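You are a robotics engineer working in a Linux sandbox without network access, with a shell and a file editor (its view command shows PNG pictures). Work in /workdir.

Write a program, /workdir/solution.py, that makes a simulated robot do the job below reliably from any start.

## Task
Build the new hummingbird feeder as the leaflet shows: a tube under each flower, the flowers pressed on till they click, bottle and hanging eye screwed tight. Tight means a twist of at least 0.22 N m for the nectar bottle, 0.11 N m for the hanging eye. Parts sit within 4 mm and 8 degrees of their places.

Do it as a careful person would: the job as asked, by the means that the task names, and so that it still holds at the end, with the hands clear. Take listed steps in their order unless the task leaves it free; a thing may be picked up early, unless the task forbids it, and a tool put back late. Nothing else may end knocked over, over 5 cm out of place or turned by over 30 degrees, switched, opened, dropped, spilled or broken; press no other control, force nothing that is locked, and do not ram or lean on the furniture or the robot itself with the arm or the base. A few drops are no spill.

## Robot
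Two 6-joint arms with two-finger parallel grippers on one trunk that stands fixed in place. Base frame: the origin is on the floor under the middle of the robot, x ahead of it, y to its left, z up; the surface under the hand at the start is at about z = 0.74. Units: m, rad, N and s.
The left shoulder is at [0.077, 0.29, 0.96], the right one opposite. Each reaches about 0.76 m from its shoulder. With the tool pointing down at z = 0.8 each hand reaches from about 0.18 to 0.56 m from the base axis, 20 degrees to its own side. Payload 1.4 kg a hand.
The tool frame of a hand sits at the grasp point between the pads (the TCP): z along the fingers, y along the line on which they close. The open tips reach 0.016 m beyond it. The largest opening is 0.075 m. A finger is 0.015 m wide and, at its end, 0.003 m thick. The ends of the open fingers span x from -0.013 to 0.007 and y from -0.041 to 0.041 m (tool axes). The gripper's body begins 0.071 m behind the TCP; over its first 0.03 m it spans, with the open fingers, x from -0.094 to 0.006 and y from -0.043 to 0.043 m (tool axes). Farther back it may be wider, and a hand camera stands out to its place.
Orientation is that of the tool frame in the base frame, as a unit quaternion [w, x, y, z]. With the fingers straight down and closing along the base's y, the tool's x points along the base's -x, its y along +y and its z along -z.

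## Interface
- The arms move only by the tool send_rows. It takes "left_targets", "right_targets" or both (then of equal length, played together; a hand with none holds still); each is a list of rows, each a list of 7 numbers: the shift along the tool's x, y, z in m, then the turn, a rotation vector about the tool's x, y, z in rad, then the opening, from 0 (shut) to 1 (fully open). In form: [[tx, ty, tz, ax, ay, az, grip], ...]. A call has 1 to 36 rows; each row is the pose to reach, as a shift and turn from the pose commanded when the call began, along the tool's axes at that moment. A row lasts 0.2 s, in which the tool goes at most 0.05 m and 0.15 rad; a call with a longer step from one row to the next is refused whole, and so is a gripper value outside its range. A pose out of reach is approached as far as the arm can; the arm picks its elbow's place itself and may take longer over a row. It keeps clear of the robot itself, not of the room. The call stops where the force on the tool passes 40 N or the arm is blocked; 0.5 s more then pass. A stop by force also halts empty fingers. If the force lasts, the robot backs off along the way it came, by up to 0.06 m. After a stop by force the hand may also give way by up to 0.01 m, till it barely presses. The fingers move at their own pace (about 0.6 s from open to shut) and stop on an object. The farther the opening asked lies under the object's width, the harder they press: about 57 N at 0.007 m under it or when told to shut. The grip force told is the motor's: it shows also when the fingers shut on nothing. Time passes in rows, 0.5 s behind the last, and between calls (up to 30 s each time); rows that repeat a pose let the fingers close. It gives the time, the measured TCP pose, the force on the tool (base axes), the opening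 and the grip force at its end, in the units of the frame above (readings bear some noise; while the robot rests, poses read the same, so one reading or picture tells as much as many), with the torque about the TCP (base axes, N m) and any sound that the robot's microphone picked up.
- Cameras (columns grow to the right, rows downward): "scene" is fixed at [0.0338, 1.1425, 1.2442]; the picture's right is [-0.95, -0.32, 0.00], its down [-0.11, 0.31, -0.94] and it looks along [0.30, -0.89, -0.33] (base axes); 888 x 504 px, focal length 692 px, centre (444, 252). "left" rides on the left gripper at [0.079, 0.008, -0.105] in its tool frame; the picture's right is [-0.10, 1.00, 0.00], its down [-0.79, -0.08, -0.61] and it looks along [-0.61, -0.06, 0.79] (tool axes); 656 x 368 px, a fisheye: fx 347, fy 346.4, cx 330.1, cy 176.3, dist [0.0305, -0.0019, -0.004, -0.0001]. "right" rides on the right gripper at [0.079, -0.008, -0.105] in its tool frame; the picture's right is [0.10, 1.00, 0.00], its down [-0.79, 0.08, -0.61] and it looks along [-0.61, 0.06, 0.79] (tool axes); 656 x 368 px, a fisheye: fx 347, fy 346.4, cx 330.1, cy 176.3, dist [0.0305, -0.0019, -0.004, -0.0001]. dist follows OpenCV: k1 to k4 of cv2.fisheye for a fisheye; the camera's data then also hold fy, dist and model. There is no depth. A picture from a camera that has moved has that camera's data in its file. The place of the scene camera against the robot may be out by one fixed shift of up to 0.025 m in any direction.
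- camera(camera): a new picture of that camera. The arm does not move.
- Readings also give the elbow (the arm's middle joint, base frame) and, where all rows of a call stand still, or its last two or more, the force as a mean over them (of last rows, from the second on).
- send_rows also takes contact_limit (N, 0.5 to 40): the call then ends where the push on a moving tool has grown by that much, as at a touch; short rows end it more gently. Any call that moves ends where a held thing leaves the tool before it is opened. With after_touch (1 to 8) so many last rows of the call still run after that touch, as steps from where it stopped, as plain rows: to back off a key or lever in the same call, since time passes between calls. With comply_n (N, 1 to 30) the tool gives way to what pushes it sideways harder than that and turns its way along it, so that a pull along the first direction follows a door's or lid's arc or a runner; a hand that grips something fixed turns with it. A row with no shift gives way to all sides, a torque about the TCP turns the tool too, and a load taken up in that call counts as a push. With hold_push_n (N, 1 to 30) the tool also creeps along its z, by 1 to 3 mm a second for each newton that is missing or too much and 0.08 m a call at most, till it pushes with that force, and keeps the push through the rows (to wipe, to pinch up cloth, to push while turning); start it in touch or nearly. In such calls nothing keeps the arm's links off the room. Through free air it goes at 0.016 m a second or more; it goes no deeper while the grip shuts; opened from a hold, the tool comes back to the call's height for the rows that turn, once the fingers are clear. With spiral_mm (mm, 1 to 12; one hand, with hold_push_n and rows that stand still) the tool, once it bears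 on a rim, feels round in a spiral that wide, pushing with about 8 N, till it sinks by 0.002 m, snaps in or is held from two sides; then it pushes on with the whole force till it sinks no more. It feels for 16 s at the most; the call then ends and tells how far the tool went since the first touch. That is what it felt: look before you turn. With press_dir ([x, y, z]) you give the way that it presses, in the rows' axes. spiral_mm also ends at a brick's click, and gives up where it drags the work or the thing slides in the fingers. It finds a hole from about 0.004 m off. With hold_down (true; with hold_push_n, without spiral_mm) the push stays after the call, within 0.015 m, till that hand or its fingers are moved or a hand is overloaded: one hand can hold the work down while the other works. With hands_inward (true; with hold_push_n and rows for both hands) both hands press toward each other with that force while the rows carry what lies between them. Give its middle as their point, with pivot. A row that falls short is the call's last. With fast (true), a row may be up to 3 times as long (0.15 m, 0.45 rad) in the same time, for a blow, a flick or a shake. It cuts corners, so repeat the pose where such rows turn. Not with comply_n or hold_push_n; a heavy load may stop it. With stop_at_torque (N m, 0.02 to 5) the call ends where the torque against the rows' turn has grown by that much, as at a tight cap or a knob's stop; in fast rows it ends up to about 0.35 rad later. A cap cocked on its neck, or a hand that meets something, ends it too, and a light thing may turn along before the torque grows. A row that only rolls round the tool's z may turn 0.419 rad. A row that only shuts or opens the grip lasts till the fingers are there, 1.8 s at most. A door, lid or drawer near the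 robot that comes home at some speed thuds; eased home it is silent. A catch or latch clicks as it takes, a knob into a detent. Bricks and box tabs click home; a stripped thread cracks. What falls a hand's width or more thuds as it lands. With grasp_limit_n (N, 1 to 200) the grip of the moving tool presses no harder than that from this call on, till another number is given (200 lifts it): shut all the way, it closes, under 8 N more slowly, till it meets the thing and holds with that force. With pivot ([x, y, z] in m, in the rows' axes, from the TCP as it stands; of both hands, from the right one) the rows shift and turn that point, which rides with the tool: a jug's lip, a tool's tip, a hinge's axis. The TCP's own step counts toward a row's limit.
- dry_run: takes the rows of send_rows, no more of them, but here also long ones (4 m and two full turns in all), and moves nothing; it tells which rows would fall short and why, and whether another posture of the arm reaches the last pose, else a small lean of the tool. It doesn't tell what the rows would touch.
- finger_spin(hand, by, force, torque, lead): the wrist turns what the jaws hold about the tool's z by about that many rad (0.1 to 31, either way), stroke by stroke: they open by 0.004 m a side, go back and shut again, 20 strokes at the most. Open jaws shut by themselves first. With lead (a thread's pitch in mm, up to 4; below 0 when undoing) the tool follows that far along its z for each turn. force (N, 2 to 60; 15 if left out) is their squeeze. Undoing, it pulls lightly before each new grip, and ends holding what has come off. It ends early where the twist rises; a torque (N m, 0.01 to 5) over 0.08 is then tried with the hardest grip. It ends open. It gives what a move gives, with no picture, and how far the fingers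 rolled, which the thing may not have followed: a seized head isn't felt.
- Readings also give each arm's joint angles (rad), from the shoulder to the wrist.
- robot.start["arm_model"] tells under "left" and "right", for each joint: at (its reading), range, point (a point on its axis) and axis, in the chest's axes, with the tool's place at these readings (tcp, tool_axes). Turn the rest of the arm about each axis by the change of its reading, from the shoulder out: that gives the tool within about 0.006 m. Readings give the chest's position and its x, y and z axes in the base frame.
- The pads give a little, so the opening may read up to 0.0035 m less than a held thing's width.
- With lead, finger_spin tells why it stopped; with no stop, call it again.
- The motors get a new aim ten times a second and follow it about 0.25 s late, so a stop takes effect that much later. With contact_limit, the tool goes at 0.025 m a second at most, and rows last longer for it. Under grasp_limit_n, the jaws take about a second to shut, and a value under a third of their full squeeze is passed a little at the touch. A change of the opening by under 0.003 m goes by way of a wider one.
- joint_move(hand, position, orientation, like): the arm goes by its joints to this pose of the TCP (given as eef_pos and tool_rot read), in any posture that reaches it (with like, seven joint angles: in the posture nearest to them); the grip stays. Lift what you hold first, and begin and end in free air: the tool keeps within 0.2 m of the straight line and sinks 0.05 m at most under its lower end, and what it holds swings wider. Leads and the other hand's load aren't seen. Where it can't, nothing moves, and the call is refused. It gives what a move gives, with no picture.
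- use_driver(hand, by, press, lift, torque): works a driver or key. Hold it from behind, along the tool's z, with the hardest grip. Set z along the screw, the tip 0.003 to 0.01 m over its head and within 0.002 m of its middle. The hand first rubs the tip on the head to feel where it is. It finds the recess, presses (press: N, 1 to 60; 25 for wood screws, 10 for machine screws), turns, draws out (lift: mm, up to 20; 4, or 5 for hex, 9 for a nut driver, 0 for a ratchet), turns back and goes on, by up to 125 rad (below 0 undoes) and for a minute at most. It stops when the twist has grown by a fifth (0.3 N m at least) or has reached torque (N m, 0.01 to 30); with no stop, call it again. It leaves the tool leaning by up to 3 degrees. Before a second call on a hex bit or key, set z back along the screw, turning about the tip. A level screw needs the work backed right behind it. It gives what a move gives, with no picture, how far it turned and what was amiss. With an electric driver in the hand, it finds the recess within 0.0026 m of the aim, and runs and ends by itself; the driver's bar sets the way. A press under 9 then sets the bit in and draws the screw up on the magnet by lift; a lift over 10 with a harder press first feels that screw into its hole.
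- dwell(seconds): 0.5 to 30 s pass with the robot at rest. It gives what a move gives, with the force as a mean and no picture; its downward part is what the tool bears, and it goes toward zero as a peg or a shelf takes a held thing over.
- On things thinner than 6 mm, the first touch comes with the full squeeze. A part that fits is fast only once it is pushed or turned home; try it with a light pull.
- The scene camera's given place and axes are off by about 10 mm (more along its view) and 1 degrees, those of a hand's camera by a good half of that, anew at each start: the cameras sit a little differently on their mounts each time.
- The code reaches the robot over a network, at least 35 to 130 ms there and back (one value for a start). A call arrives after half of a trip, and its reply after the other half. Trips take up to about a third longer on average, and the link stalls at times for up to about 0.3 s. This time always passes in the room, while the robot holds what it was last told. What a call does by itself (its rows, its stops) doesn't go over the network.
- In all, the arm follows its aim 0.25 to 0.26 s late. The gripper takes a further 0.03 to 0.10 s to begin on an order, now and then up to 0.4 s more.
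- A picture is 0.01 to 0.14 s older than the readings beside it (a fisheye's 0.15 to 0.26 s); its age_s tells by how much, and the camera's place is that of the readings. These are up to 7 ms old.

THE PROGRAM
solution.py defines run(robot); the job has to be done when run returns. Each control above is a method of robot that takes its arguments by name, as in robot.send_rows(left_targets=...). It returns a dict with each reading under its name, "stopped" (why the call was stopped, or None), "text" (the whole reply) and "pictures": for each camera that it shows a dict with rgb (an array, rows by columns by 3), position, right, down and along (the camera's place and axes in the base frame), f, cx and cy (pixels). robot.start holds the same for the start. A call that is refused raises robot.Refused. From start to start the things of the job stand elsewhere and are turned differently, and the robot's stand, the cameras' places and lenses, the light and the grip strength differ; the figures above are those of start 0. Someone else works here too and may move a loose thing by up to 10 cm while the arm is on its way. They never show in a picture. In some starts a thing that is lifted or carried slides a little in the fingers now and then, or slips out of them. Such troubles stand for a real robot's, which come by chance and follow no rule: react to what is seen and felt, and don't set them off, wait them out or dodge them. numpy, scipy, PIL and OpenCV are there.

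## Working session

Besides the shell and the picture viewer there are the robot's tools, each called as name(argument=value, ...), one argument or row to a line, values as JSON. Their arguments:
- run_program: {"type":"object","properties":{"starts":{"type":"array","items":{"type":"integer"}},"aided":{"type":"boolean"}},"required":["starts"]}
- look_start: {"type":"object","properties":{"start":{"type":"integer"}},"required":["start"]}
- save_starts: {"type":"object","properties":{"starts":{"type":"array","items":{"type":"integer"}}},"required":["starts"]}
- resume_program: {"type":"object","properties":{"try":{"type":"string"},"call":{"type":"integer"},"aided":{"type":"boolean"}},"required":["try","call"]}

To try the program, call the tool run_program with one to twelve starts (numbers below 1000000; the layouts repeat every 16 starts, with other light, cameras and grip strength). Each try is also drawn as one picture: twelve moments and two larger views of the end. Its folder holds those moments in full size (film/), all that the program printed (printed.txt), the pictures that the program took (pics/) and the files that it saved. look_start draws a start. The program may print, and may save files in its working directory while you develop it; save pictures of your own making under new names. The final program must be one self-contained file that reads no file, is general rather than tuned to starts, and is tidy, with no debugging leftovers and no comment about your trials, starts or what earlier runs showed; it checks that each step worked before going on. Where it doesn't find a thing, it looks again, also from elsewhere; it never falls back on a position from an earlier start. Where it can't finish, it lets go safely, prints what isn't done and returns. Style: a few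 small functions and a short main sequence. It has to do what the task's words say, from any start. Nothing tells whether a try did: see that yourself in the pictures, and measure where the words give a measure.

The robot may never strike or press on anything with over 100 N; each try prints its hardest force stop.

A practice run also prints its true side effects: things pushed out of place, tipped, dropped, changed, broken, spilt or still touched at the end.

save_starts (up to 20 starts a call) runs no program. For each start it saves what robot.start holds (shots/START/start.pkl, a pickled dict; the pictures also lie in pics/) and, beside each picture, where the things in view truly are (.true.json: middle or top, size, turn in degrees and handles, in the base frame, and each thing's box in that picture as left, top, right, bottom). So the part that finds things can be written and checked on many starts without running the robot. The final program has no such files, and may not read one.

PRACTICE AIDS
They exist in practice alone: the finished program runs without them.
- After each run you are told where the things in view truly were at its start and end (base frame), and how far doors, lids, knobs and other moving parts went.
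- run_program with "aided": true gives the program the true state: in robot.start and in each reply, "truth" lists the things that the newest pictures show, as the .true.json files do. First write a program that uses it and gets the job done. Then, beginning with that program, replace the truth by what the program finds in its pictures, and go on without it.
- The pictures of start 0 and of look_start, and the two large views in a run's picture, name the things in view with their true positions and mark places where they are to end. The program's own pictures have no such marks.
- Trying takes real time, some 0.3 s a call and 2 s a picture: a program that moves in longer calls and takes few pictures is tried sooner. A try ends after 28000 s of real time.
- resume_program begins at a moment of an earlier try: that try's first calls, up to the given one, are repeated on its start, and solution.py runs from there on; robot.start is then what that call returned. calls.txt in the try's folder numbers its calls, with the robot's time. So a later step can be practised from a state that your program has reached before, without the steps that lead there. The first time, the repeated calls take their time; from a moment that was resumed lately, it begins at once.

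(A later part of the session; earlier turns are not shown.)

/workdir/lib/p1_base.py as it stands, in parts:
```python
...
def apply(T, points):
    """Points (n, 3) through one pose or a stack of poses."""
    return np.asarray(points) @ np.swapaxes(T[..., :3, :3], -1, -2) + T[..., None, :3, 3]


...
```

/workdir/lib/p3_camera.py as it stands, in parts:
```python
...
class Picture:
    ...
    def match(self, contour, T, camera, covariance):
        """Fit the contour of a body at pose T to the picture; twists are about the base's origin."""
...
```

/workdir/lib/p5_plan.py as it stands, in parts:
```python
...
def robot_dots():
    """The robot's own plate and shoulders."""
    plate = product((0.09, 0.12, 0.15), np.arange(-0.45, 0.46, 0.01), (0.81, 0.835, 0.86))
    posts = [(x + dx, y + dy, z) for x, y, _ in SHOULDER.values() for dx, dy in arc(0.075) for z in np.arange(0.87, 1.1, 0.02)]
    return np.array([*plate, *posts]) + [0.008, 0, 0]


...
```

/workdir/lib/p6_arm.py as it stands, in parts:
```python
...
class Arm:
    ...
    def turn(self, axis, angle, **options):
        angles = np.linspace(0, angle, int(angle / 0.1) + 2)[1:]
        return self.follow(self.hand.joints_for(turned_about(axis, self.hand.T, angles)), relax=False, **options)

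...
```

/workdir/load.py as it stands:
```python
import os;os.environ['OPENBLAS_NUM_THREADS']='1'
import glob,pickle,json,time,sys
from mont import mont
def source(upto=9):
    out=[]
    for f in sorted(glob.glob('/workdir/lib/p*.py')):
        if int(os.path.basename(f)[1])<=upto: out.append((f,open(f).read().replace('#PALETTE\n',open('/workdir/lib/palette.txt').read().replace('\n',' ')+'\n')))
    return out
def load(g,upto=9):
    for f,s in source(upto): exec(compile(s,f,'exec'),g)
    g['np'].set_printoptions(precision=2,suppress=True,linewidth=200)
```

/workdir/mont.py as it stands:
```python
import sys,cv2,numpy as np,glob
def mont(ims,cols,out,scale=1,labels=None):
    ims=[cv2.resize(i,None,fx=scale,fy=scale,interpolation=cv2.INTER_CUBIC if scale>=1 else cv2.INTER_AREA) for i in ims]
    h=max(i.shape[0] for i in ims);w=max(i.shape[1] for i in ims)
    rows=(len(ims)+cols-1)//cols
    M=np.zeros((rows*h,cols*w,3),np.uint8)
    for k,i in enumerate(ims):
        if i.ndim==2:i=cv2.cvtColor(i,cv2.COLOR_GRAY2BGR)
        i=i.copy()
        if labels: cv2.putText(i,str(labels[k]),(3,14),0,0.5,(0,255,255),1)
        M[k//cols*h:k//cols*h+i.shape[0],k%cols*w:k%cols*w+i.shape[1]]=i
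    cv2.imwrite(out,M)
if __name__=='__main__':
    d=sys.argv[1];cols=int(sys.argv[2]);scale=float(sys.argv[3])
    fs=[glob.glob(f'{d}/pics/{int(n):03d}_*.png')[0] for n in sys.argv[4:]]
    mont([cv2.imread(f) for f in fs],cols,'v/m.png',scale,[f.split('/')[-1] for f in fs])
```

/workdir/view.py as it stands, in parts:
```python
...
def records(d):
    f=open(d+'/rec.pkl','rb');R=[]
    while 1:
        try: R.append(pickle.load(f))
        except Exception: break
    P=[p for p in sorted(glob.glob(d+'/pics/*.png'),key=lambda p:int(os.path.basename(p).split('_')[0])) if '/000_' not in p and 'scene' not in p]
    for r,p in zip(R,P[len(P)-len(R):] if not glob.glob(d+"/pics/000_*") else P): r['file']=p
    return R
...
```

```bash
cd /workdir; cat > zb.py <<'EOF'
from view import *
import re,collections
np.set_printoptions(precision=1,suppress=True,linewidth=200)
NAME={'tube':'feed tube','flower':'feeder flower','perch':'feeder perch','ring':'seal ring','cover':'feeder cover','moat':'ant moat','eye':'hanging eye','bottle':'nectar bottle','basin':'feeder basin'}
def err(r,kind):
    B=[b for b in r['B'] if b[0]==kind and norm((b[1]-r['hand'])[:3,3])<0.1];
    if not B: return
    b=min(B,key=lambda b:norm((b[1]-r['hand'])[:3,3]));P=apply(b[1],MESH[kind].corners);m=(P.min(0)+P.max(0))/2
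    t=[t for t in r['truth'] if t['name']==NAME[kind] and norm(t['centre']-m)<0.012]
    if t: return (P[:,2].min()-t[0]['foot_top_z'][0])*1e3
if __name__=='__main__':
  S=collections.defaultdict(list)
  for d in sorted(glob.glob('runs/%s*'%sys.argv[1])):
    R=records(d);kind=None
    for a in open(d+'/log.txt'):
        m=re.search(r'PICK (\w+)',a)
        if m: kind=m[1];e0=None
        if 'held w' in a: c=int(a.split()[0]);X=[r for r in R if r['call']<=c];e0=[err(X[-2],kind),err(X[-1],kind)]
        if re.search('down [1-9]|down 0',a) and e0:
            c=int(a.split()[0]);e=e0+[err([r for r in R if r['call']<=c][-1],kind)];e0=None
            if None not in e: S[kind].append((int(d[-2:]),*e))
  for k,v in S.items():
    v=np.array(v);print(k,len(v),'mean',v[:,1:].mean(0),'sd',v[:,1:].std(0))
    if len(v)>20: print('   ',' | '.join(' '.join('%.1f'%x for x in v[v[:,0]==s,3][:6]) for s in np.unique(v[:,0])))
EOF
python zb.py 018
```

```text
cover 10 mean [-0.1  1.4  0.6] sd [0.1 0.7 0.4]
tube 68 mean [ 0.1 -0.1 -1.4] sd [0.7 0.8 0.9]
    -1.3 -3.3 -2.1 -2.9 -2.4 | -1.9 -1.7 -1.4 -1.3 0.2 | -0.9 -1.3 -0.7 -1.0 -0.8 -0.6 | -2.2 -1.4 -2.0 -0.8 -1.2 -1.0 | -1.6 -0.8 -2.7 -1.6 -0.5 | -1.5 | -1.9 -1.8 -3.1 -2.6 -1.8 -0.1 | -2.0 -2.1 -2.6 -2.3 -2.4 -0.9 | -1.4 -2.2 0.9 -2.2 -1.1 -3.0 | -2.1 -2.2 -3.3
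flower 16 mean [0.1 0.7 2.3] sd [0.2 0.6 0.7]
perch 76 mean [-0.1 -0.  -1.3] sd [0.1 0.5 1. ]
    0.7 -0.1 -0.3 -0.6 -1.8 | -1.6 -1.7 -1.0 -1.9 0.1 -1.1 | 0.2 -0.4 -0.3 -2.2 -1.4 -2.1 | -2.6 -1.3 -0.9 -1.4 -1.0 -0.8 | -0.3 -2.0 -1.9 | 0.4 -1.7 -2.6 -2.5 -2.7 -2.2 | 0.7 -0.8 0.8 -1.2 -0.4 | -1.2 -0.6 -2.9 0.5 -1.1 -2.3 | -1.2 -1.3 -2.5 -0.8 -1.5 | -1.0 -3.3 -4.2 -2.3 -3.6 -3.6 | -2.5 -1.7 -0.8
ring 8 mean [-0.3  0.  -0.7] sd [0.1 0.4 0.4]
moat 6 mean [ 0.9  1.5 -0.1] sd [2.4 2.6 0.4]
```

```bash
cd /workdir; cat > sc.py <<'EOF'
from load import *
load(globals(),5)
import re
np.set_printoptions(precision=1,suppress=True,linewidth=200)
X=[]
for d in glob.glob('runs/020*'):
    for y,z,yaw,tilt,t in pickle.load(open(d+'/R.pkl','rb')):
        m=re.match(r"left hand would fall short: row 2 \(row 2: the arm would meet the robot's body; short by ([\d.]+) m and ([\d.]+) rad",t)
        if m and float(m[2])<0.003: X.append((0.14+float(m[1]),y,z,yaw,tilt))
X=np.array(X);print(len(X));T=np.array([at(*x[:3])@turn(z=x[3])@turn(y=-x[4])@DOWN for x in X]);pickle.dump((X,T),open('/tmp/sc.pkl','wb'))
D=robot_dots()
def parts(T,opening,dots):
    x, y, z = apply(inv(T), dots).T
    y = abs(y) - opening / 2
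    thickness = np.interp(z, (-0.06, -0.011, 0.016), (0.026, 0.0076, 0.003))
    fingers = np.max([x - 0.006, z - 0.016, -0.06 - z, 0.7 * (z - x - 0.021), -y - 0.01, y - thickness], 0)
    y = y + opening / 2
    palm = np.max([x - 0.006, -0.094 - x, z + 0.06, -0.25 - z, y - 0.05], 0)
    camera = np.sqrt((x - np.clip(x, 0, LENS[0])) ** 2 + np.maximum(y - 0.008, 0) ** 2 + (z - LENS[2]) ** 2) - 0.018
    return fingers.min(),palm.min()-.003,camera.min()-.003
C=np.array([parts(t,.033,D) for t in T])*1e3
for k in range(3):
    m=C.argmin(1)==k;print(k,m.sum(),np.percentile(C[m,k],[0,10,50,90,100]) if m.any() else '')
o=np.argsort(X[:,3])
for i in o[::7]: print(X[i,:3]*1e3,np.degrees(X[i,3:]),C[i],apply(T[i],[LENS])[0]*1e3)
EOF
python sc.py
```

```text
647
0 157 [-8.5  1.7  5.2  8.  13.5]
1 291 [-37.4 -12.3  -3.4   3.6  15.6]
2 199 [-21.  -16.8  -6.8  12.1  16.1]
[245.  -84.4 779.6] [-164.8   16.8] [15.3  2.5 95.2] [347.9 -56.4 857.6]
[203.  -37.2 833.3] [-152.6   13.4] [ 2.3 33.1 77.7] [293.4   9.7 917.4]
[191.  -68.8 834.5] [-142.   42.] [ 4.3 27.1 78. ] [293.1  11.1 859.8]
[260.  143.  808.5] [-132.5   -6.5] [ 7.4 -2.9 81.9] [305.3 192.3 922.3]
[223.  260.  829.7] [-128.7   -5.6] [ 2.4 15.8 52.9] [266.1 313.7 942.4]
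[214.  234.1 828.2] [-127.     1.7] [ 1.9 25.1 58.5] [263.8 300.1 931.2]
[238.  -56.1 781.1] [-123.9   15.5] [ 9.5  0.  70.9] [296.4  30.9 861.5]
[227.  133.8 779.2] [-120.6   22.8] [ 7.4  0.7 63.6] [285.2 232.1 845.6]
[217.  126.1 793.3] [-117.4   21.3] [ 4.4  3.5 55.5] [268.8 225.9 862.6]
[191.  180.2 830.9] [-113.1   41.4] [ 5.4  7.4 47.8] [241.7 299.2 857.6]
[243.  311.5 767.8] [-111.1  -22.9] [ 14.6 -10.3  42.1] [254.6 341.5 895.9]
[228.  327.5 771.3] [-108.4    9.7] [10.8 -4.7 48.8] [258.3 418.7 861.9]
[192.   52.2 856.6] [-106.6  -18.1] [ 0.5 17.4 77.4] [204.3  93.3 981.5]
[231.  359.1 832.6] [-104.   -27.1] [ 9.2 -6.1 49.2] [236.5 381.1 962.8]
[226.  273.1 817.3] [-102.6  -18.2] [ 7.9 -7.  56.3] [235.3 314.7 942.3]
[213.   67.5 781.2] [-98.9  17.5] [ 5.  -4.5 35.4] [229.7 173.7 858. ]
[192.   66.9 829.8] [-97.4  25.8] [ 3.5 13.1 30.2] [207.  183.4 890.1]
[203.  269.  807.4] [-94.8  27.8] [ 5.3 -2.2 26.1] [213.  388.1 863.6]
[209.  401.5 846.3] [-91.9 -24.3] [ 8.8  0.5 49.3] [209.9 430.6 975.2]
[206.  280.9 789.8] [-88.7 -23.6] [ 6.6 -4.3 27.8] [205.3 311.5 918.3]
[208.  222.7 773.8] [-85.1  -4.6] [ 7.5 -2.5 23. ] [201.9 293.3 885.3]
[197.  -95.7 838.9] [-83.4  40.4] [ 3.2 12.8 -3. ] [182.2  32.4 867.6]
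[197.   26.2 821.3] [-78.2 -15.3] [ 6.1  2.1 52.1] [187.  74. 944.]
[205.  211.5 796. ] [-75.1 -11.7] [ 7.9 -2.  24.7] [190.4 266.2 915.4]
[217.  225.5 782.2] [-72.8  36.3] [ 6.7 -7.6 -3.3] [179.6 346.4 820.1]
[214.  142.3 817.2] [-71.   32.2] [  6.6   0.8 -11.2] [173.8 259.1 864.1]
[ 206.  -136.   825.4] [-68.   28.1] [ 6.6 11.   0.3] [161.1 -24.8 881. ]
[210.  328.7 788.3] [-65.4  12.6] [ 7.8 -2.4 -6.5] [168.1 420.2 873.9]
[200.  368.7 818.6] [-62.8   2.3] [ 5.6 14.8 39.8] [161.8 443.1 920.8]
[ 239.  -130.3  770.7] [-60.1  30.1] [22.6  3.9 -2.8] [178.4 -24.8 822.1]
[193.  465.5 786.4] [-58.2  -4.3] [ 2.8 -6.8 23.2] [155.4 526.3 897.6]
[242.  112.7 803.2] [-52.1  25.9] [ 20.8  15.  -14.5] [169.8 205.5 863.4]
[183.  451.7 835.4] [-49.3 -25.4] [ 4.8 18.5 64.7] [165.7 471.8 964.8]
[188.  405.9 763.5] [-48.5 -20.1] [9.  2.  4.6] [162.5 434.7 889.8]
[176.  481.  773.4] [-46.6 -24.6] [ 0.3 -4.9 13.6] [156.5 501.6 902.4]
[215.  218.2 812.7] [-41.6  28.1] [  4.5 -22.  -14.3] [125.4 297.8 868.3]
[276.  236.8 776.4] [-39.1  24.4] [45.  15.3  2.7] [186.  310.  839.6]
[209.  122.9 827.7] [-38.   29.5] [ 6.2 10.   1.8] [113.6 197.5 880.4]
[229.  406.  775.3] [-35.8  40.1] [ 12.9 -14.7 -14.9] [124.6 481.3 804.7]
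[182.  471.3 782.3] [-30.9  16.3] [ -6.7 -20.3  17.3] [ 91.  525.7 861.2]
[213.  440.9 831.2] [-29.7  44.2] [ 4.3  4.9 19.1] [ 99.6 505.6 851.5]
[181.  144.7 857.6] [-28.   21.4] [5.6 7.6 2.4] [ 81.6 197.5 926.7]
[180.  177.  852.9] [-26.   -5.7] [ 5.4 47.7  5.8] [118.3 207.  965.8]
[187.  371.3 801.8] [-24.9  -0.9] [ 7.9  0.9 11.1] [116.5 404.1 908.6]
[188.    2.7 832.4] [-22.1  14.2] [ 5.9 21.1 34.1] [ 92.5  41.4 915.1]
[182.  422.1 855.5] [-20.8  33.6] [ 4.8 27.1 31.8] [ 65.5 466.5 899.3]
[ 191.  -116.8  778.2] [-16.2   8.8] [  7.5  -2.  -10.5] [100.1 -90.4 870.3]
[179.   91.4 853.7] [-13.6 -12.1] [ 6.3 50.5 82.4] [124.9 104.6 973.5]
[181.  440.9 840. ] [-10.7 -21.6] [ 9.5 40.6 63.5] [146.6 447.4 967.4]
[178.  195.2 827.7] [-7.6  3.6] [ 7.1 22.9 -6.2] [ 92.8 206.5 928. ]
[203.  285.6 851. ] [ -5.9 -12. ] [ 30.5  54.8 -15.6] [147.5 291.3 970.7]
[ 309.  -157.6  790.6] [-3.6 25.9] [92.3 50.3 13.5] [ 191.7 -150.1  850.8]
[205.  358.  858.3] [-2.3 31.4] [ 18.  -37.4 -20.2] [ 82.3 363.  907. ]
[221.  313.  852.8] [ 0.1 -2.4] [ 55.1  54.1 -10.9] [145.9 312.9 961.5]
[175.  409.1 848.8] [ 2.7 -6.7] [ 8.3 35.  13. ] [108.5 406.  962.8]
[180.  406.5 838.3] [  7.5 -26.3] [ 9.3 44.7 34.3] [155.6 403.2 968.1]
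[181.  268.7 817.4] [ 10.9 -22.8] [ 8.3 21.4 -7.7] [149.2 262.6 945.4]
[182.  185.8 808.3] [ 13.9 -25.3] [10.6 20.3 47.3] [156.  179.4 937.7]
[320.  171.7 792.2] [16. 41.] [69.1 51.8 16.1] [195.8 136.  819.6]
[200.  294.4 791.5] [20.1  2. ] [ 15.4  12.4 -16.4] [122.  265.8 894.3]
[192.  -82.4 813.8] [22.  10.1] [ 5.   7.5 22.7] [ 102.2 -118.6  903.7]
[198.   91.2 808.9] [23.7 15.1] [4.9 1.9 9.3] [102.6  49.3 890.1]
[239.  342.  801.9] [25.6 23.1] [ 26.8  -4.9 -19.2] [135.8 292.5 867.8]
[190.  -67.6 766.2] [28.5  0.9] [  8.3  -0.3 -10.5] [ 118.7 -106.3  870.4]
[178.  396.2 778.3] [ 33.  -26.6] [ 8.4  5.2 18.4] [158.  383.2 908.3]
[178.  201.3 769. ] [ 34.8 -25. ] [8.4 6.6 8.8] [155.4 185.6 898.2]
[187.  421.7 782.3] [36.6  3.5] [ 0.2 -7.3 -7.6] [118.1 370.6 882.8]
[197.  467.4 808.4] [39.  21.7] [13.2 10.2 -2.7] [109.2 396.4 877. ]
[190.  109.7 846.9] [44.4 17.2] [ 5.1 31.4 43.7] [113.5  34.7 924.1]
[203.  386.9 805.4] [47.3  8.1] [  7.    1.  -12.3] [139.5 318.1 898.5]
[191.  252.8 761.7] [ 49.1 -14.9] [ 7.4  2.9 -0.6] [158.5 215.2 884.1]
[191.  321.2 760.6] [ 50.3 -15.6] [ 6.3  2.6 -4.3] [160.2 284.2 883.6]
[196.  322.5 799. ] [51.4 -7.4] [  4.4   0.1 -10.7] [155.3 271.5 913.9]
[272.  260.6 764.4] [53.9 36.4] [37.4 15.2 13. ] [197.4 158.3 802. ]
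[191.   -8.2 815.9] [ 56.5 -20.4] [ 6.9  6.6 50.5] [170.1 -39.7 942.5]
[191.  327.7 821.4] [ 58.  -15.5] [ 5.7 10.4 -2.1] [165.4 286.7 944.4]
[188.   99.8 841.4] [ 60.1 -19.1] [ 5.9 18.7 69.6] [167.7  64.5 967.1]
[210.  403.9 801.2] [63.  16.2] [ 4.  -3.9 -2.6] [162.  309.6 880.3]
[197.   24.  795.2] [ 64. -16.] [ 5.8 -2.2 34. ] [176.2 -18.6 918.5]
[196.  112.9 774.2] [ 69.1 -27.7] [ 6.2 -0.7 23. ] [188.4  92.9 904.6]
[189.  240.4 855.4] [73.4 -3.3] [ 6.7  5.  31.8] [168.1 170.2 965.4]
[222.  319.9 761.4] [75.9 45.2] [ 12.3 -10.4   9.9] [190.1 193.  779.3]
[191.  336.7 847.9] [79.9 15.9] [  5.7 -12.2  12.2] [172.5 233.1 927.7]
[206.  163.6 778.7] [ 83.4 -15.3] [ 8.1 -2.3 26.9] [200.4 115.2 901.5]
[203.  247.2 812. ] [86.9 -2.6] [ 6.7  4.5 41.1] [199.  172.7 920.9]
[188.  285.8 850.9] [91.9 -7.3] [ 2.  -8.5 16. ] [190.2 220.3 965.6]
[192.  277.5 851.4] [ 98.3 -17.7] [-0.9 -8.  16.4] [198.3 234.4 976.1]
[197.  286.6 847.8] [101.8 -14.3] [ 0.5 -4.4 21.1] [207.5 236.6 969.7]
[203.  446.7 764.5] [106.3  33.3] [  3.4 -10.7  33.1] [237.9 327.3 808.9]
[209.  371.1 777. ] [110.8  37.9] [ 6.  -1.4 45.6] [254.3 251.9 811.4]
[187.  427.7 854.2] [115.1  44.2] [ 4.  22.  55.5] [242.4 309.5 874.4]
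[247.  355.8 785.6] [121.3   1.5] [11.8 -2.6 68.1] [289.7 285.6 889. ]
[245.  407.7 763.5] [134.1  -0.8] [  9.1 -13.1  59.8] [299.4 351.6 870.1]
```

```bash
cd /workdir; ls; wc -l lib/*.py; cat lib/p1_base.py lib/p2_shapes.py
```

```text
__pycache__
c0.py
dev_dither.py
dev_exp.py
dev_full.py
di.py
di2.py
e.py
ed.py
err.pkl
f1.pkl
fake.py
finger.pkl
fit1.py
fitfinger.py
fitlib.py
fl.py
fr.py
fr2.py
fr3.py
k0.py
kp.py
lib
load.py
m1.py
m2.py
mont.py
mv.py
pal0.py
pal1.py
par.pkl
ph.py
pics
rec.pkl
rec0.pkl
runs
s1.py
s2.py
s3.py
s4.py
s5.py
s6.py
s7.py
sc.py
shapefit.py
shots
solution.py
src
stall.py
start0
t1.py
t2.py
t3.py
tab.py
top.log
tr.py
v
view.py
zb.py
   79 lib/dbg.py
  139 lib/p1_base.py
  150 lib/p2_shapes.py
  168 lib/p3_camera.py
  343 lib/p4_world.py
  244 lib/p5_plan.py
  139 lib/p6_arm.py
  384 lib/p7_job.py
 1646 total
"""Builds the hummingbird feeder with two arms, guided by the hand cameras."""
from collections import namedtuple
from contextlib import suppress
from itertools import product

import cv2
import numpy as np
from numpy import pi
from numpy.linalg import inv, norm
from scipy.spatial.transform import Rotation

cv2.setNumThreads(1)

# ---------------------------------------------------------------- geometry

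TABLE_Z = 0.74
FULL_OPENING = 0.075
MM = 0.001


def rot(vector):
    return cv2.Rodrigues(np.array(vector, float))[0]


def rotvec(R):
    return Rotation.from_matrix(R[..., :3, :3]).as_rotvec()


def pose(position=(0, 0, 0), R=np.eye(3)):
    T = np.eye(4)
    T[:3, :3], T[:3, 3] = R, position
    return T


def at(x=0.0, y=0.0, z=0.0):
    return pose((x, y, z))


def turn(x=0.0, y=0.0, z=0.0):
    return pose(R=rot((x, y, z)))


def apply(T, points):
    """Points (n, 3) through one pose or a stack of poses."""
    return np.asarray(points) @ np.swapaxes(T[..., :3, :3], -1, -2) + T[..., None, :3, 3]


def unit(v):
    return v / np.maximum(norm(v, axis=-1, keepdims=True), 1e-12)


def skew(v):
    return np.cross(np.eye(3), np.asarray(v)[..., None, :])


def wrap(angle, period=2 * pi):
    return (angle + period / 2) % period - period / 2


def heading(T):
    """The turn of a pose about the vertical."""
    return np.arctan2(T[1, 0] - T[0, 1], T[0, 0] + T[1, 1])


def upright(T):
    return at(*T[:3, 3]) @ turn(z=heading(T))


def lean(T):
    return np.arccos(np.clip(T[2, 2], -1, 1))


# ---------------------------------------------------------------- kinematics

SHOULDER = {'left': np.array([0.06, 0.3, 0.96]), 'right': np.array([0.06, -0.3, 0.96])}
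AXES = np.array([[0, 0, 1], [0, 1, 0], [0, 1, 0], [0, 1, 0], [0, 0, -1], [1, 0, 0]], float)
LINKS = np.array([[0.02, 0, 0], [0, 0, 0.264], [0.245, 0, 0.06], [0.074, 0, 0], [0, 0, 0], [0.1663, 0, -0.044]])
Q_LOW = np.array([-2.58, -1.536, 0.035, -1.536, -1.536, -2.059])
Q_HIGH = np.array([2.58, 2.059, 3.054, 1.536, 1.536, 2.059])
FLANGE = rot((0, pi / 2, 0))
DOWN = turn(y=pi)


def chain(side, q):
    """The tool's pose, and a point and the direction of each joint's axis."""
    p, R, points, axes = SHOULDER[side], np.eye(3), [], []
    for axis, angle, link in zip(AXES, q - np.array([0, 0, pi / 2, 0, 0, 0]), LINKS):
        points.append(p)
        axes.append(R @ axis)
        R = R @ rot(axis * angle)
        p = p + R @ link
    return pose(p, R @ FLANGE), np.array(points), np.array(axes)


def forward(side, q):
    return chain(side, q)[0]


def jacobian(side, q, point):
    """Shift of a point that rides with the tool, and the tool's turn, for each joint."""
    _, points, axes = chain(side, q)
    return np.vstack([np.cross(axes, point - points).T, axes.T])


def inverse(side, T):
    """Joint angles for one tool pose or a stack; NaN where it is too far."""
    R = T[..., :3, :3] @ FLANGE.T
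    x, y, z = np.moveaxis(T[..., :3, 3] - R @ LINKS[5] - SHOULDER[side], -1, 0)
    swing = np.arctan2(y, x)
    c, s = np.cos(swing)[..., None], np.sin(swing)[..., None]
    ahead, aside = c * R[..., 0, :] + s * R[..., 1, :], c * R[..., 1, :] - s * R[..., 0, :]
    pitch = np.arctan2(-R[..., 2, 0], ahead[..., 0])
    r = np.hypot(x, y) - LINKS[0, 0] - LINKS[3, 0] * np.cos(pitch)
    z = z + LINKS[3, 0] * np.sin(pitch)
    upper, fore = norm(LINKS[1:3], axis=1)
    bend = (r * r + z * z - upper ** 2 - fore ** 2) / (2 * upper * fore)
    bend = np.arccos(np.where(abs(bend) <= 1, bend, np.nan))
    shoulder = np.arctan2(r, z) - np.arctan2(fore * np.sin(bend), upper + fore * np.cos(bend))
    elbow = bend + np.arctan2(LINKS[2, 2], LINKS[2, 0])
    return np.stack([swing, shoulder, elbow, pitch - shoulder - elbow + pi / 2,
                     -np.arcsin(np.clip(aside[..., 0], -1, 1)), np.arctan2(-aside[..., 2], aside[..., 1])], -1)


def slack(q):
    """How far the joints are from their nearest limit."""
    return np.nan_to_num(np.minimum(q - Q_LOW, Q_HIGH - q).min(-1), nan=-1.0)


def read_joints(reply, side):
    """The joint readings, sharpened by the less noisy reading of the tool's pose."""
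    q = np.array(reply[side + '_joint angles'], float)[[0, 1, 3, 4, 5, 6]] - [0, 0, 0, 0, pi / 2, 0]
    if side == 'left':
        q[[0, 4, 5]] *= -1
    T = forward(side, q)
    R = Rotation.from_quat(np.roll(reply[side + '_tool_rot'], -1)).as_matrix()
    error = np.r_[reply[side + '_eef_pos'] - T[:3, 3], rotvec(R @ T[:3, :3].T)]
    weight = np.repeat([7.0, 0.6], 3)
    J = jacobian(side, q, T[:3, 3]) * weight[:, None]
    return q + np.linalg.solve(J.T @ J + np.eye(6), J.T @ (error * weight))
# ---------------------------------------------------------------- shapes (drawn in mm)

TABLE, WHITE, RED, YELLOW, GREEN, BLACK, BLUE, NAVY, BRASS, WOOD, GREY, GLASS, STEEL, SHADE, HIDDEN = range(15)
FIVE = [turn(z=k * 2 * pi / 5) for k in range(5)]


def arc(r, start=0.0, end=2 * pi, n=24):
    a = np.linspace(start, end, n, endpoint=abs(end - start) < 2 * pi)
    return np.c_[np.cos(a), np.sin(a)] * np.reshape(r, (-1, 1))


def rect(x0, x1, half):
    return np.array([[x0, -half], [x1, -half], [x1, half], [x0, half]], float)


def loft(colours, levels, T=np.eye(4)):
    """A surface through (outline, height) levels, with one colour or one for each band."""
    rings = np.array([np.c_[outline, np.full(len(outline), z)] for outline, z in levels])
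    return np.broadcast_to(colours, len(levels) - 1), apply(T, rings)


def lathe(colours, profile, T=np.eye(4), n=24):
    return loft(colours, [(arc(r, n=n), z) for r, z in profile], T)


def slab(colour, outline, bottom, top, T=np.eye(4), hole=None):
    """A prism, with a dark hole in its top if one is given."""
    middle = outline * 0 + (outline if hole is None else hole).mean(0)
    levels = [(middle, bottom), (outline, bottom), (outline, top)]
    if hole is None:
        return loft(colour, levels + [(middle, top)], T)
    return loft([colour] * 3 + [SHADE], levels + [(hole, top), (middle, top)], T)


def basin_pieces():
    lip = np.vstack([arc(77.5, 0.16, 1.097, 8), arc(73.5, 1.097, 0.16, 8)])
    return [lathe([SHADE, SHADE, WHITE, WHITE, WHITE, WHITE],
                  [(0, 0), (60, 0), (72.6, 13), (78, 28), (65.8, 28), (60, 5), (0, 5)], n=50),
            slab(WHITE, arc(9), 0, 65),
            *[slab(WHITE, rect(68, 112.7, 10.9), 0, 20.5, T, rect(100.4, 107.3, 6.5)) for T in FIVE],
            *[slab(WHITE, lip, 28, 34, T) for T in FIVE]]


def cover_pieces():
    edge = np.array([[30], [45], [58]]) * [np.cos(pi / 5), -np.sin(pi / 5)]
    half = np.vstack([[[15, -1]], arc(15, -pi / 5, 0, 1), edge, arc(71.4, -pi / 5, -0.136, 5), [[79.3, -9.7]]])
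    sector = np.vstack([half, [[79.3, 0]], half[::-1] * [1, -1]])
    hole = unit(sector - [50, 0]) * 5 + [50, 0]
    return [slab(RED, sector, 0, 3, T, hole) for T in FIVE] + [slab(RED, arc(18.8), 0, 22, hole=arc(10.5))]


def flower_pieces():
    a = wrap(np.arange(40) * pi / 20, 2 * pi / 5)
    petals = arc(9.2 * np.cos(a) + np.sqrt(6.8 ** 2 - (9.2 * np.sin(a)) ** 2), n=40)
    rings = [(arc(r, n=40), z) for r, z in ((0, 0), (7.5, 0), (11.2, 0), (11.2, 12.5))]
    return [loft([SHADE] + [YELLOW] * 5 + [RED],
                 rings + [(petals, 12.5), (petals, 18), (arc(3.8, n=40), 18), (petals * 0, 18.5)])]


def finger_pieces(sign):
    levels = [(-60, -90, 2, 25.74), (-47.88, -69.91, 1.8, 22.76), (-11.38, -29.31, 0.85, 7.58),
              (1.96, -17.19, 0.06, 5.18), (15.59, -5.05, 0.07, 2.77), (15.59, 6, 1, 1)]
    return [loft(GREY, [(np.array([[back, inner], [6, inner], [6, outer], [back, inner + 1]])[::sign] * [1, sign], z)
                        for z, back, inner, outer in levels])]


PIECES = {
    'basin': basin_pieces(),
    'cover': cover_pieces(),
    'flower': flower_pieces(),
    'tube': [lathe(WHITE, [(0, 0), (2.8, 0), (4.45, 1.8), (4.45, 20), (7.15, 20.5), (7.15, 31.5), (0, 31.7)], n=20)],
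    'perch': [slab(GREEN, rect(-2.5, 2.5, 6.15), 0, 36),
              slab(GREEN, arc(3.85, n=16), -28, 28, at(z=37.4) @ turn(x=pi / 2))],
    'ring': [lathe(BLACK, [(14, 0), (17.9, 0), (17.9, 6.8), (10.25, 6.8), (10.25, 0), (14, 0)])],
    'bottle': [lathe([RED] * 3 + [GLASS] * 4 + [RED] * 2 + [STEEL] * 2,
                     [(0, 0), (16, 0), (16, 14), (15.4, 14), (28, 33), (28, 91.5), (22, 97.5), (19.5, 97.5),
                      (19.5, 100), (2.8, 100), (2.8, 134.5), (0, 134.5)])],
    'moat': [lathe([BLUE, NAVY, BLUE, NAVY, NAVY, NAVY, BLUE, NAVY],
                   [(3.7, 0), (22.1, 0), (25.8, 23.4), (22.3, 23.4), (19, 3), (6.9, 3), (6.9, 26.5), (3.7, 26.5), (3.7, 0)])],
    'eye': [lathe(BRASS, [(0, 0), (7.4, 0), (7.4, 12), (0, 12)], n=16),
            lathe(BRASS, np.vstack([arc(2.5, n=10), arc(2.5, n=10)[:2]]) + [11.6, 0], at(z=26.3) @ turn(x=pi / 2))],
    'rack': [slab(WOOD, rect(-22, 22, 115.6), 0, 17.5)],
    'board': [slab(WOOD, rect(-34.8, 34.8, 74.3), 0, 11)],
    'finger': finger_pieces(1),
    'thumb': finger_pieces(-1),
    'palm': [slab(HIDDEN, rect(-94, 9, 70), -100, -56)],
}


class Mesh:
    """Coloured quads, the edges between them, and dots spread over the surface."""

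    def __init__(self, pieces):
        corners, quads, colours, edges = [], [], [], []
        for colour, rings in pieces:
            levels, n = rings.shape[:2]
            a = sum(map(len, corners)) + np.arange(levels * n).reshape(-1, n)
            f = sum(map(len, quads)) + np.arange((levels - 1) * n).reshape(-1, n)
            b = np.roll(a, -1, 1)
            corners.append(rings.reshape(-1, 3) * MM)
            quads.append(np.stack([a[:-1], b[:-1], b[1:], a[1:]], -1).reshape(-1, 4))
            colours.append(np.repeat(colour, n))
            edges.append(np.stack([a[1:-1], b[1:-1], f[:-1], f[1:]], -1).reshape(-1, 4))
            edges.append(np.stack([a[:-1], a[1:], np.roll(f, 1, 1), f], -1).reshape(-1, 4))
        self.corners, self.quads, self.colours, self.edges = map(np.concatenate, (corners, quads, colours, edges))
        q = self.corners[self.quads]
        self.normals, self.centres = np.cross(q[:, 2] - q[:, 0], q[:, 3] - q[:, 1]), q.mean(1)
        self.middle = (self.corners.min(0) + self.corners.max(0)) / 2 * [0, 0, 1]
        self.radius = norm(self.corners - self.middle, axis=1).max()
        area, rng = norm(self.normals, axis=1), np.random.default_rng(0)
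        quad = rng.choice(len(q), 20000, p=area / area.sum())
        u, v = np.clip(rng.uniform(-0.15, 1.15, (2, len(quad), 1)), 0, 1)
        dots = (q[quad, 0] * u + q[quad, 1] * (1 - u)) * v + (q[quad, 3] * u + q[quad, 2] * (1 - u)) * (1 - v)
        thinned = np.sort(np.unique(dots // min(0.005, self.radius / 6), axis=0, return_index=True)[1])
        self.dots, self.dot_quads = dots[thinned], quad[thinned]

    def facing(self, T):
        """Which quads face a camera that sees the mesh at pose T."""
        return ((self.centres + T[:3, 3] @ T[:3, :3]) * self.normals).sum(1) < -1e-15

    def cast(self, T, rays):
        """Depth and colour where the camera's rays meet the mesh."""
        depth, colour = np.full(len(rays), np.inf), np.zeros(len(rays))
        V = apply(T, self.corners)
        axis = unit(V.mean(0))
        near, front = np.flatnonzero(rays @ axis >= (unit(V) @ axis).min()), self.facing(T)
        if len(near) and front.any():
            a, b, c = V[np.vstack([self.quads[front][:, :3], self.quads[front][:, [0, 2, 3]]])].transpose(1, 0, 2)
            sides = np.cross([b, c, a], [c, a, b])
            volume = (a * sides[0]).sum(1)
            real = volume < -1e-15
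            u, v, w = rays[near].astype('f') @ (sides[:, real] / volume[real, None]).astype('f').transpose(0, 2, 1)
            nearness = (u + v + w) * (np.minimum(np.minimum(u, v), w) >= -1e-3)
            depth[near] = 1 / np.maximum(nearness.max(1), 1e-9)
            colour[near] = np.tile(self.colours[front], 2)[real][nearness.argmax(1)]
        return depth, colour

    def contour(self, T):
        """Evenly spread points on silhouettes and colour borders, and the edges' directions there."""
        front, (i, j, f, g) = self.facing(T), self.edges.T
        chosen = (front[f] != front[g]) | (front[f] & (self.colours[f] != self.colours[g]))
        a, b = self.corners[i[chosen]], self.corners[j[chosen]]
        ends = np.r_[0, np.cumsum(np.minimum(norm(project(apply(T, a)) - project(apply(T, b)), axis=1), 300))]
        step = np.clip(np.sqrt(ends[-1]) / 7, 2, 8)
        where = np.interp(np.arange(step / 2, ends[-1], step), ends, np.arange(len(ends)))
        a, b = a[where.astype(int)], b[where.astype(int)]
        return a + (b - a) * (where % 1)[:, None], unit(b - a)


MESH = {kind: Mesh(pieces) for kind, pieces in PIECES.items()}
```

```bash
cd /workdir; cat lib/p3_camera.py; wc -c lib/palette.txt
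```

```text
# ---------------------------------------------------------------- pictures

SIZE, CENTRE, FOCAL = np.array([656, 368]), np.array([330.1, 176.3]), np.array([347.0, 346.4])
FISHEYE = np.poly1d([-0.0001, -0.004, -0.0019, 0.0305, 1])
MOUNT = {side: at(0.0795, 0.008 * sign, -0.1055) @ turn(z=0.098 * sign) @ turn(y=-0.6585) @ turn(z=pi / 2)
         for side, sign in (('left', 1), ('right', -1))}

# Colours relative to the table's: mean (redness, blueness, brightness) and the lower triangle of the spread.
PALETTE = [
#PALETTE
]
SHADES_LOW, SHADES_STEP, SHADES = np.array([-2.8, -3.6, -2.2]), np.array([0.1, 0.1, 0.12]), (62, 62, 28)
Contour = namedtuple('Contour', 'points normals inside outside')
Match = namedtuple('Match', 'twist weight pull quality')


def project(points):
    r = np.maximum(np.hypot(points[..., 0], points[..., 1]), 1e-9)
    angle = np.minimum(np.arctan2(r, points[..., 2]), 1.6)
    return points[..., :2] * (angle * FISHEYE(angle ** 2) / r)[..., None] * FOCAL + CENTRE


def pixel_rays(pixels):
    m = (pixels - CENTRE) / FOCAL
    angle = r = norm(m, axis=-1, keepdims=True)
    for _ in range(4):
        angle = r / FISHEYE(angle ** 2)
    return np.concatenate([unit(m) * np.sin(angle), np.cos(angle)], -1)


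def in_frame(pixels, border=4):
    return ((pixels > border) & (pixels < SIZE - 1 - border)).all(-1)


def colour_densities():
    """How likely each shade is under each colour."""
    shades = np.indices(SHADES).reshape(3, -1).T * SHADES_STEP + SHADES_LOW
    density = np.zeros((HIDDEN + 1, len(shades)), 'f')
    for colour, mean, triangle in PALETTE:
        spread = np.zeros((3, 3))
        spread[np.tril_indices(3)] = triangle
        distance = (((shades - mean) @ inv(spread).T) ** 2).sum(1)
        density[colour] += (1 + distance / 12) ** -7.5 / spread.diagonal().prod()
    return density


DENSITY = colour_densities()


def relative_shades(rgb):
    """Redness, blueness and brightness of each pixel against the table around it."""
    light = np.log(cv2.GaussianBlur(rgb, (0, 0), 0.6) + 8)
    small = cv2.resize(light, None, fx=1 / 8, fy=1 / 8, interpolation=cv2.INTER_NEAREST)
    red, green, blue = small.transpose(2, 0, 1)
    table = (blue - red > 0.085) & (blue - red < 0.6) & (blue > green + 0.02) & (green > np.percentile(green, 75) - 0.4)
    weighted = np.dstack([small, np.ones_like(red)]) * (table[..., None] + np.float32(1e-4))
    around = cv2.GaussianBlur(weighted, (0, 0), 8) + 0.3 * weighted.mean((0, 1))
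    red, green, blue = cv2.split(light - cv2.resize(around[..., :3] / around[..., 3:], tuple(SIZE)))
    return np.arcsinh((red - green) / 0.15), np.arcsinh((blue - green) / 0.15), np.maximum(np.maximum(red, green), blue)


class Picture:
    """A hand camera's picture, with the means to find outlines of known colours in it."""

    def __init__(self, rgb):
        self.rgb = np.asarray(rgb, 'f')
        cells = [((plane - low) / step + 0.5).astype(int)
                 for plane, low, step in zip(relative_shades(self.rgb), SHADES_LOW, SHADES_STEP)]
        self.shade = np.ravel_multi_index(cells, SHADES, mode='clip')

    def belief(self, pixels, colour, rival):
        """How surely the pixels have the colour rather than the rival's or the table's."""
        x, y = np.moveaxis(np.clip(pixels + 0.5, 0, SIZE - 1).astype(int), -1, 0)
        shade = self.shade[y, x]
        own = DENSITY[colour, shade]
        return own / (own + DENSITY[rival, shade] + 0.3 * DENSITY[TABLE, shade] + 0.03)

    def mask(self, colours, odds):
        """Where one of the colours is that many times as likely as any other."""
        own, other = DENSITY[list(colours)].max(0), np.delete(DENSITY, colours, 0).max(0)
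        return ((own > odds * other) & (own > DENSITY[TABLE] * (TABLE not in colours) + 0.03))[self.shade].astype(np.uint8)

    def likeness(self, mesh, T):
        """How well the colours agree where each of the poses T would show the mesh."""
        dots, quads = apply(T, mesh.dots[:200]), mesh.dot_quads[:200]
        front = (mesh.normals[quads] @ T[:, :3, :3].transpose(0, 2, 1) * dots).sum(2) < 0
        colours = mesh.colours[quads]
        weight = front / np.sqrt(np.bincount(colours)[colours])
        return (self.belief(project(dots), colours, WHITE * (colours != WHITE)) * weight).sum(1) / weight.sum(1)

    def edge_offsets(self, pixels, contour, reach):
        """How far along its normal the true edge lies from each pixel, and how clearly it shows (0 to 1)."""
        normals = contour.normals[:, None]
        steps = np.arange(-reach - 3, reach + 4)
        belief = self.belief(pixels[:, None] + normals * steps[:, None], contour.inside[:, None], contour.outside[:, None])
        drop = np.lib.stride_tricks.sliding_window_view(belief, 7, 1) @ [0.25, 0.4, 0.35, 0, -0.35, -0.4, -0.25]
        offsets = steps[3 + (drop - 0.03 * abs(steps[3:-3])).argmax(1)].astype(float)
        fine = np.arange(-2.5, 2.6, 0.5)
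        for _ in range(2):
            where = (pixels[:, None] + normals * (offsets[:, None] + fine)[..., None]).astype('f')
            strip = cv2.remap(self.rgb, where, None, cv2.INTER_LINEAR, borderMode=cv2.BORDER_REPLICATE)
            change = strip[:, -3:].mean(1) - strip[:, :3].mean(1)
            slope = np.maximum((np.diff(strip, axis=1) * change[:, None]).sum(2), 0) ** 2 + 1e-9
            offsets += slope @ (fine[1:] - 0.25) / slope.sum(1)
        contrast = norm(change, axis=1) / norm(strip.mean(1), axis=1)
        return offsets, (drop.max(1) > 0.35) * np.clip(contrast * 10 - 0.6, 0, 1)

    def seek(self, pixels, flow, contour, root):
        """The twist, among many drawn from the expected spread, that lays the contour best on its colours."""
        some = slice(None, None, len(pixels) // 60 + 1)
        pixels, flow, (_, normals, inside, outside) = pixels[some], flow[some] @ root, (a[some] for a in contour)
        spread = np.sqrt((flow ** 2).sum((1, 2)).mean())
        draws = np.random.default_rng(0).normal(size=(int(np.clip(8 * spread ** 2, 60, 900)), 6))
        best, draws[0] = np.zeros(6), 0
        for tries in (draws * 1.3, draws[:150] * 0.4, draws[:100] * 0.15):
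            tries = tries + best
            moved = pixels + (flow @ tries.T).transpose(2, 0, 1)
            score = self.belief(moved - 2 * normals, inside, outside) - self.belief(moved + 2 * normals, inside, outside)
            best = tries[(score.mean(1) - 0.004 * (tries ** 2).sum(1)).argmax()]
        return root @ best

    def match(self, contour, T, camera, covariance):
        """Fit the contour of a body at pose T to the picture; twists are about the base's origin."""
        points, view = apply(T, contour.points), inv(camera)
        pixels = project(apply(view, points))
        flow = np.stack([project(apply(view, points + d)) - pixels for d in np.eye(3) * 1e-6], -1) / 1e-6
        flow = np.concatenate([flow, -flow @ skew(points)], -1)
        J = np.c_[(flow * contour.normals[..., None]).sum(1), contour.normals, np.ones(len(points))]
        values, vectors = np.linalg.eigh(covariance)
        twist = self.seek(pixels, flow, contour, vectors * np.sqrt(np.maximum(values, 0)))
        for reach, sigma in ((5, 2.0), (3, 1.0), (2, 0.6)):
            offsets, found = self.edge_offsets(pixels + flow @ twist, contour, reach)
            weights = found / (sigma ** 2 + offsets ** 2) / (1.5 + len(points) / 100)
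            H, g = J.T @ (J * weights[:, None]), J.T @ (weights * (offsets + J[:, :6] @ twist))
            common = H[:6, 6:] @ inv(H[6:, 6:] + np.diag([1 / 0.2 ** 2, 1 / 0.2 ** 2, 1 / 0.25 ** 2]))
            weight, pull = H[:6, :6] - common @ H[6:, :6], g[:6] - common @ g[6:]
            twist = covariance @ np.linalg.solve(np.eye(6) + weight @ covariance, pull)
        return Match(twist, weight, pull, np.mean(found * np.exp(-(offsets / 1.5) ** 2)))


def cast(scene, pixels):
    """Index of the nearest (mesh, pose) under each pixel, its depth and its colour."""
    rays = pixel_rays(pixels)
    hits = np.array([mesh.cast(T, rays) for mesh, T in scene])
    nearest = hits[:, 0].argmin(0)
    depth, colour = hits[nearest, :, np.arange(len(rays))].T
    return np.where(depth < 9, nearest, -1), depth, np.where(depth < 9, colour, TABLE).astype(int)


def contours(wanted, others=()):
    """The visible contour of each wanted (mesh, pose in the camera), in the mesh's frame."""
    samples = []
    for k, (mesh, T) in enumerate(wanted):
        points, along = mesh.contour(T)
        keep = in_frame(project(apply(T, points)))
        samples.append((np.full(keep.sum(), k), points[keep], apply(T, points[keep]), along[keep] @ T[:3, :3].T))
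    owner, points, seen, along = map(np.concatenate, zip(*samples))
    pixels, distance = project(seen), norm(seen, axis=1)
    normals = unit(project(seen + along * 1e-5) - pixels)[:, ::-1] * [1, -1]
    probes = np.vstack([pixels + normals * step for step in (-2, -0.3, 0.3, 2)])
    body, depth, colour = (a.reshape(4, -1) for a in cast([*wanted, *others], probes))
    own = (body[1:3] == owner) & (abs(depth[1:3] - distance) < 0.008) & (colour[1:3] < SHADE)
    flip = own[1] & ~own[0]
    normals[flip], colour[:, flip] = -normals[flip], colour[::-1, flip]
    good = (own.any(0) & (colour[0] == colour[1]) & (colour[2] == colour[3]) & (colour[1] != colour[2])
            & (colour[2] != HIDDEN) & (depth[1:3].min(0) > distance - 0.008))
    return [Contour(*(a[good & (owner == k)] for a in (points, normals, colour[0], colour[3])))
            for k in range(len(wanted))]
1222 lib/palette.txt
```

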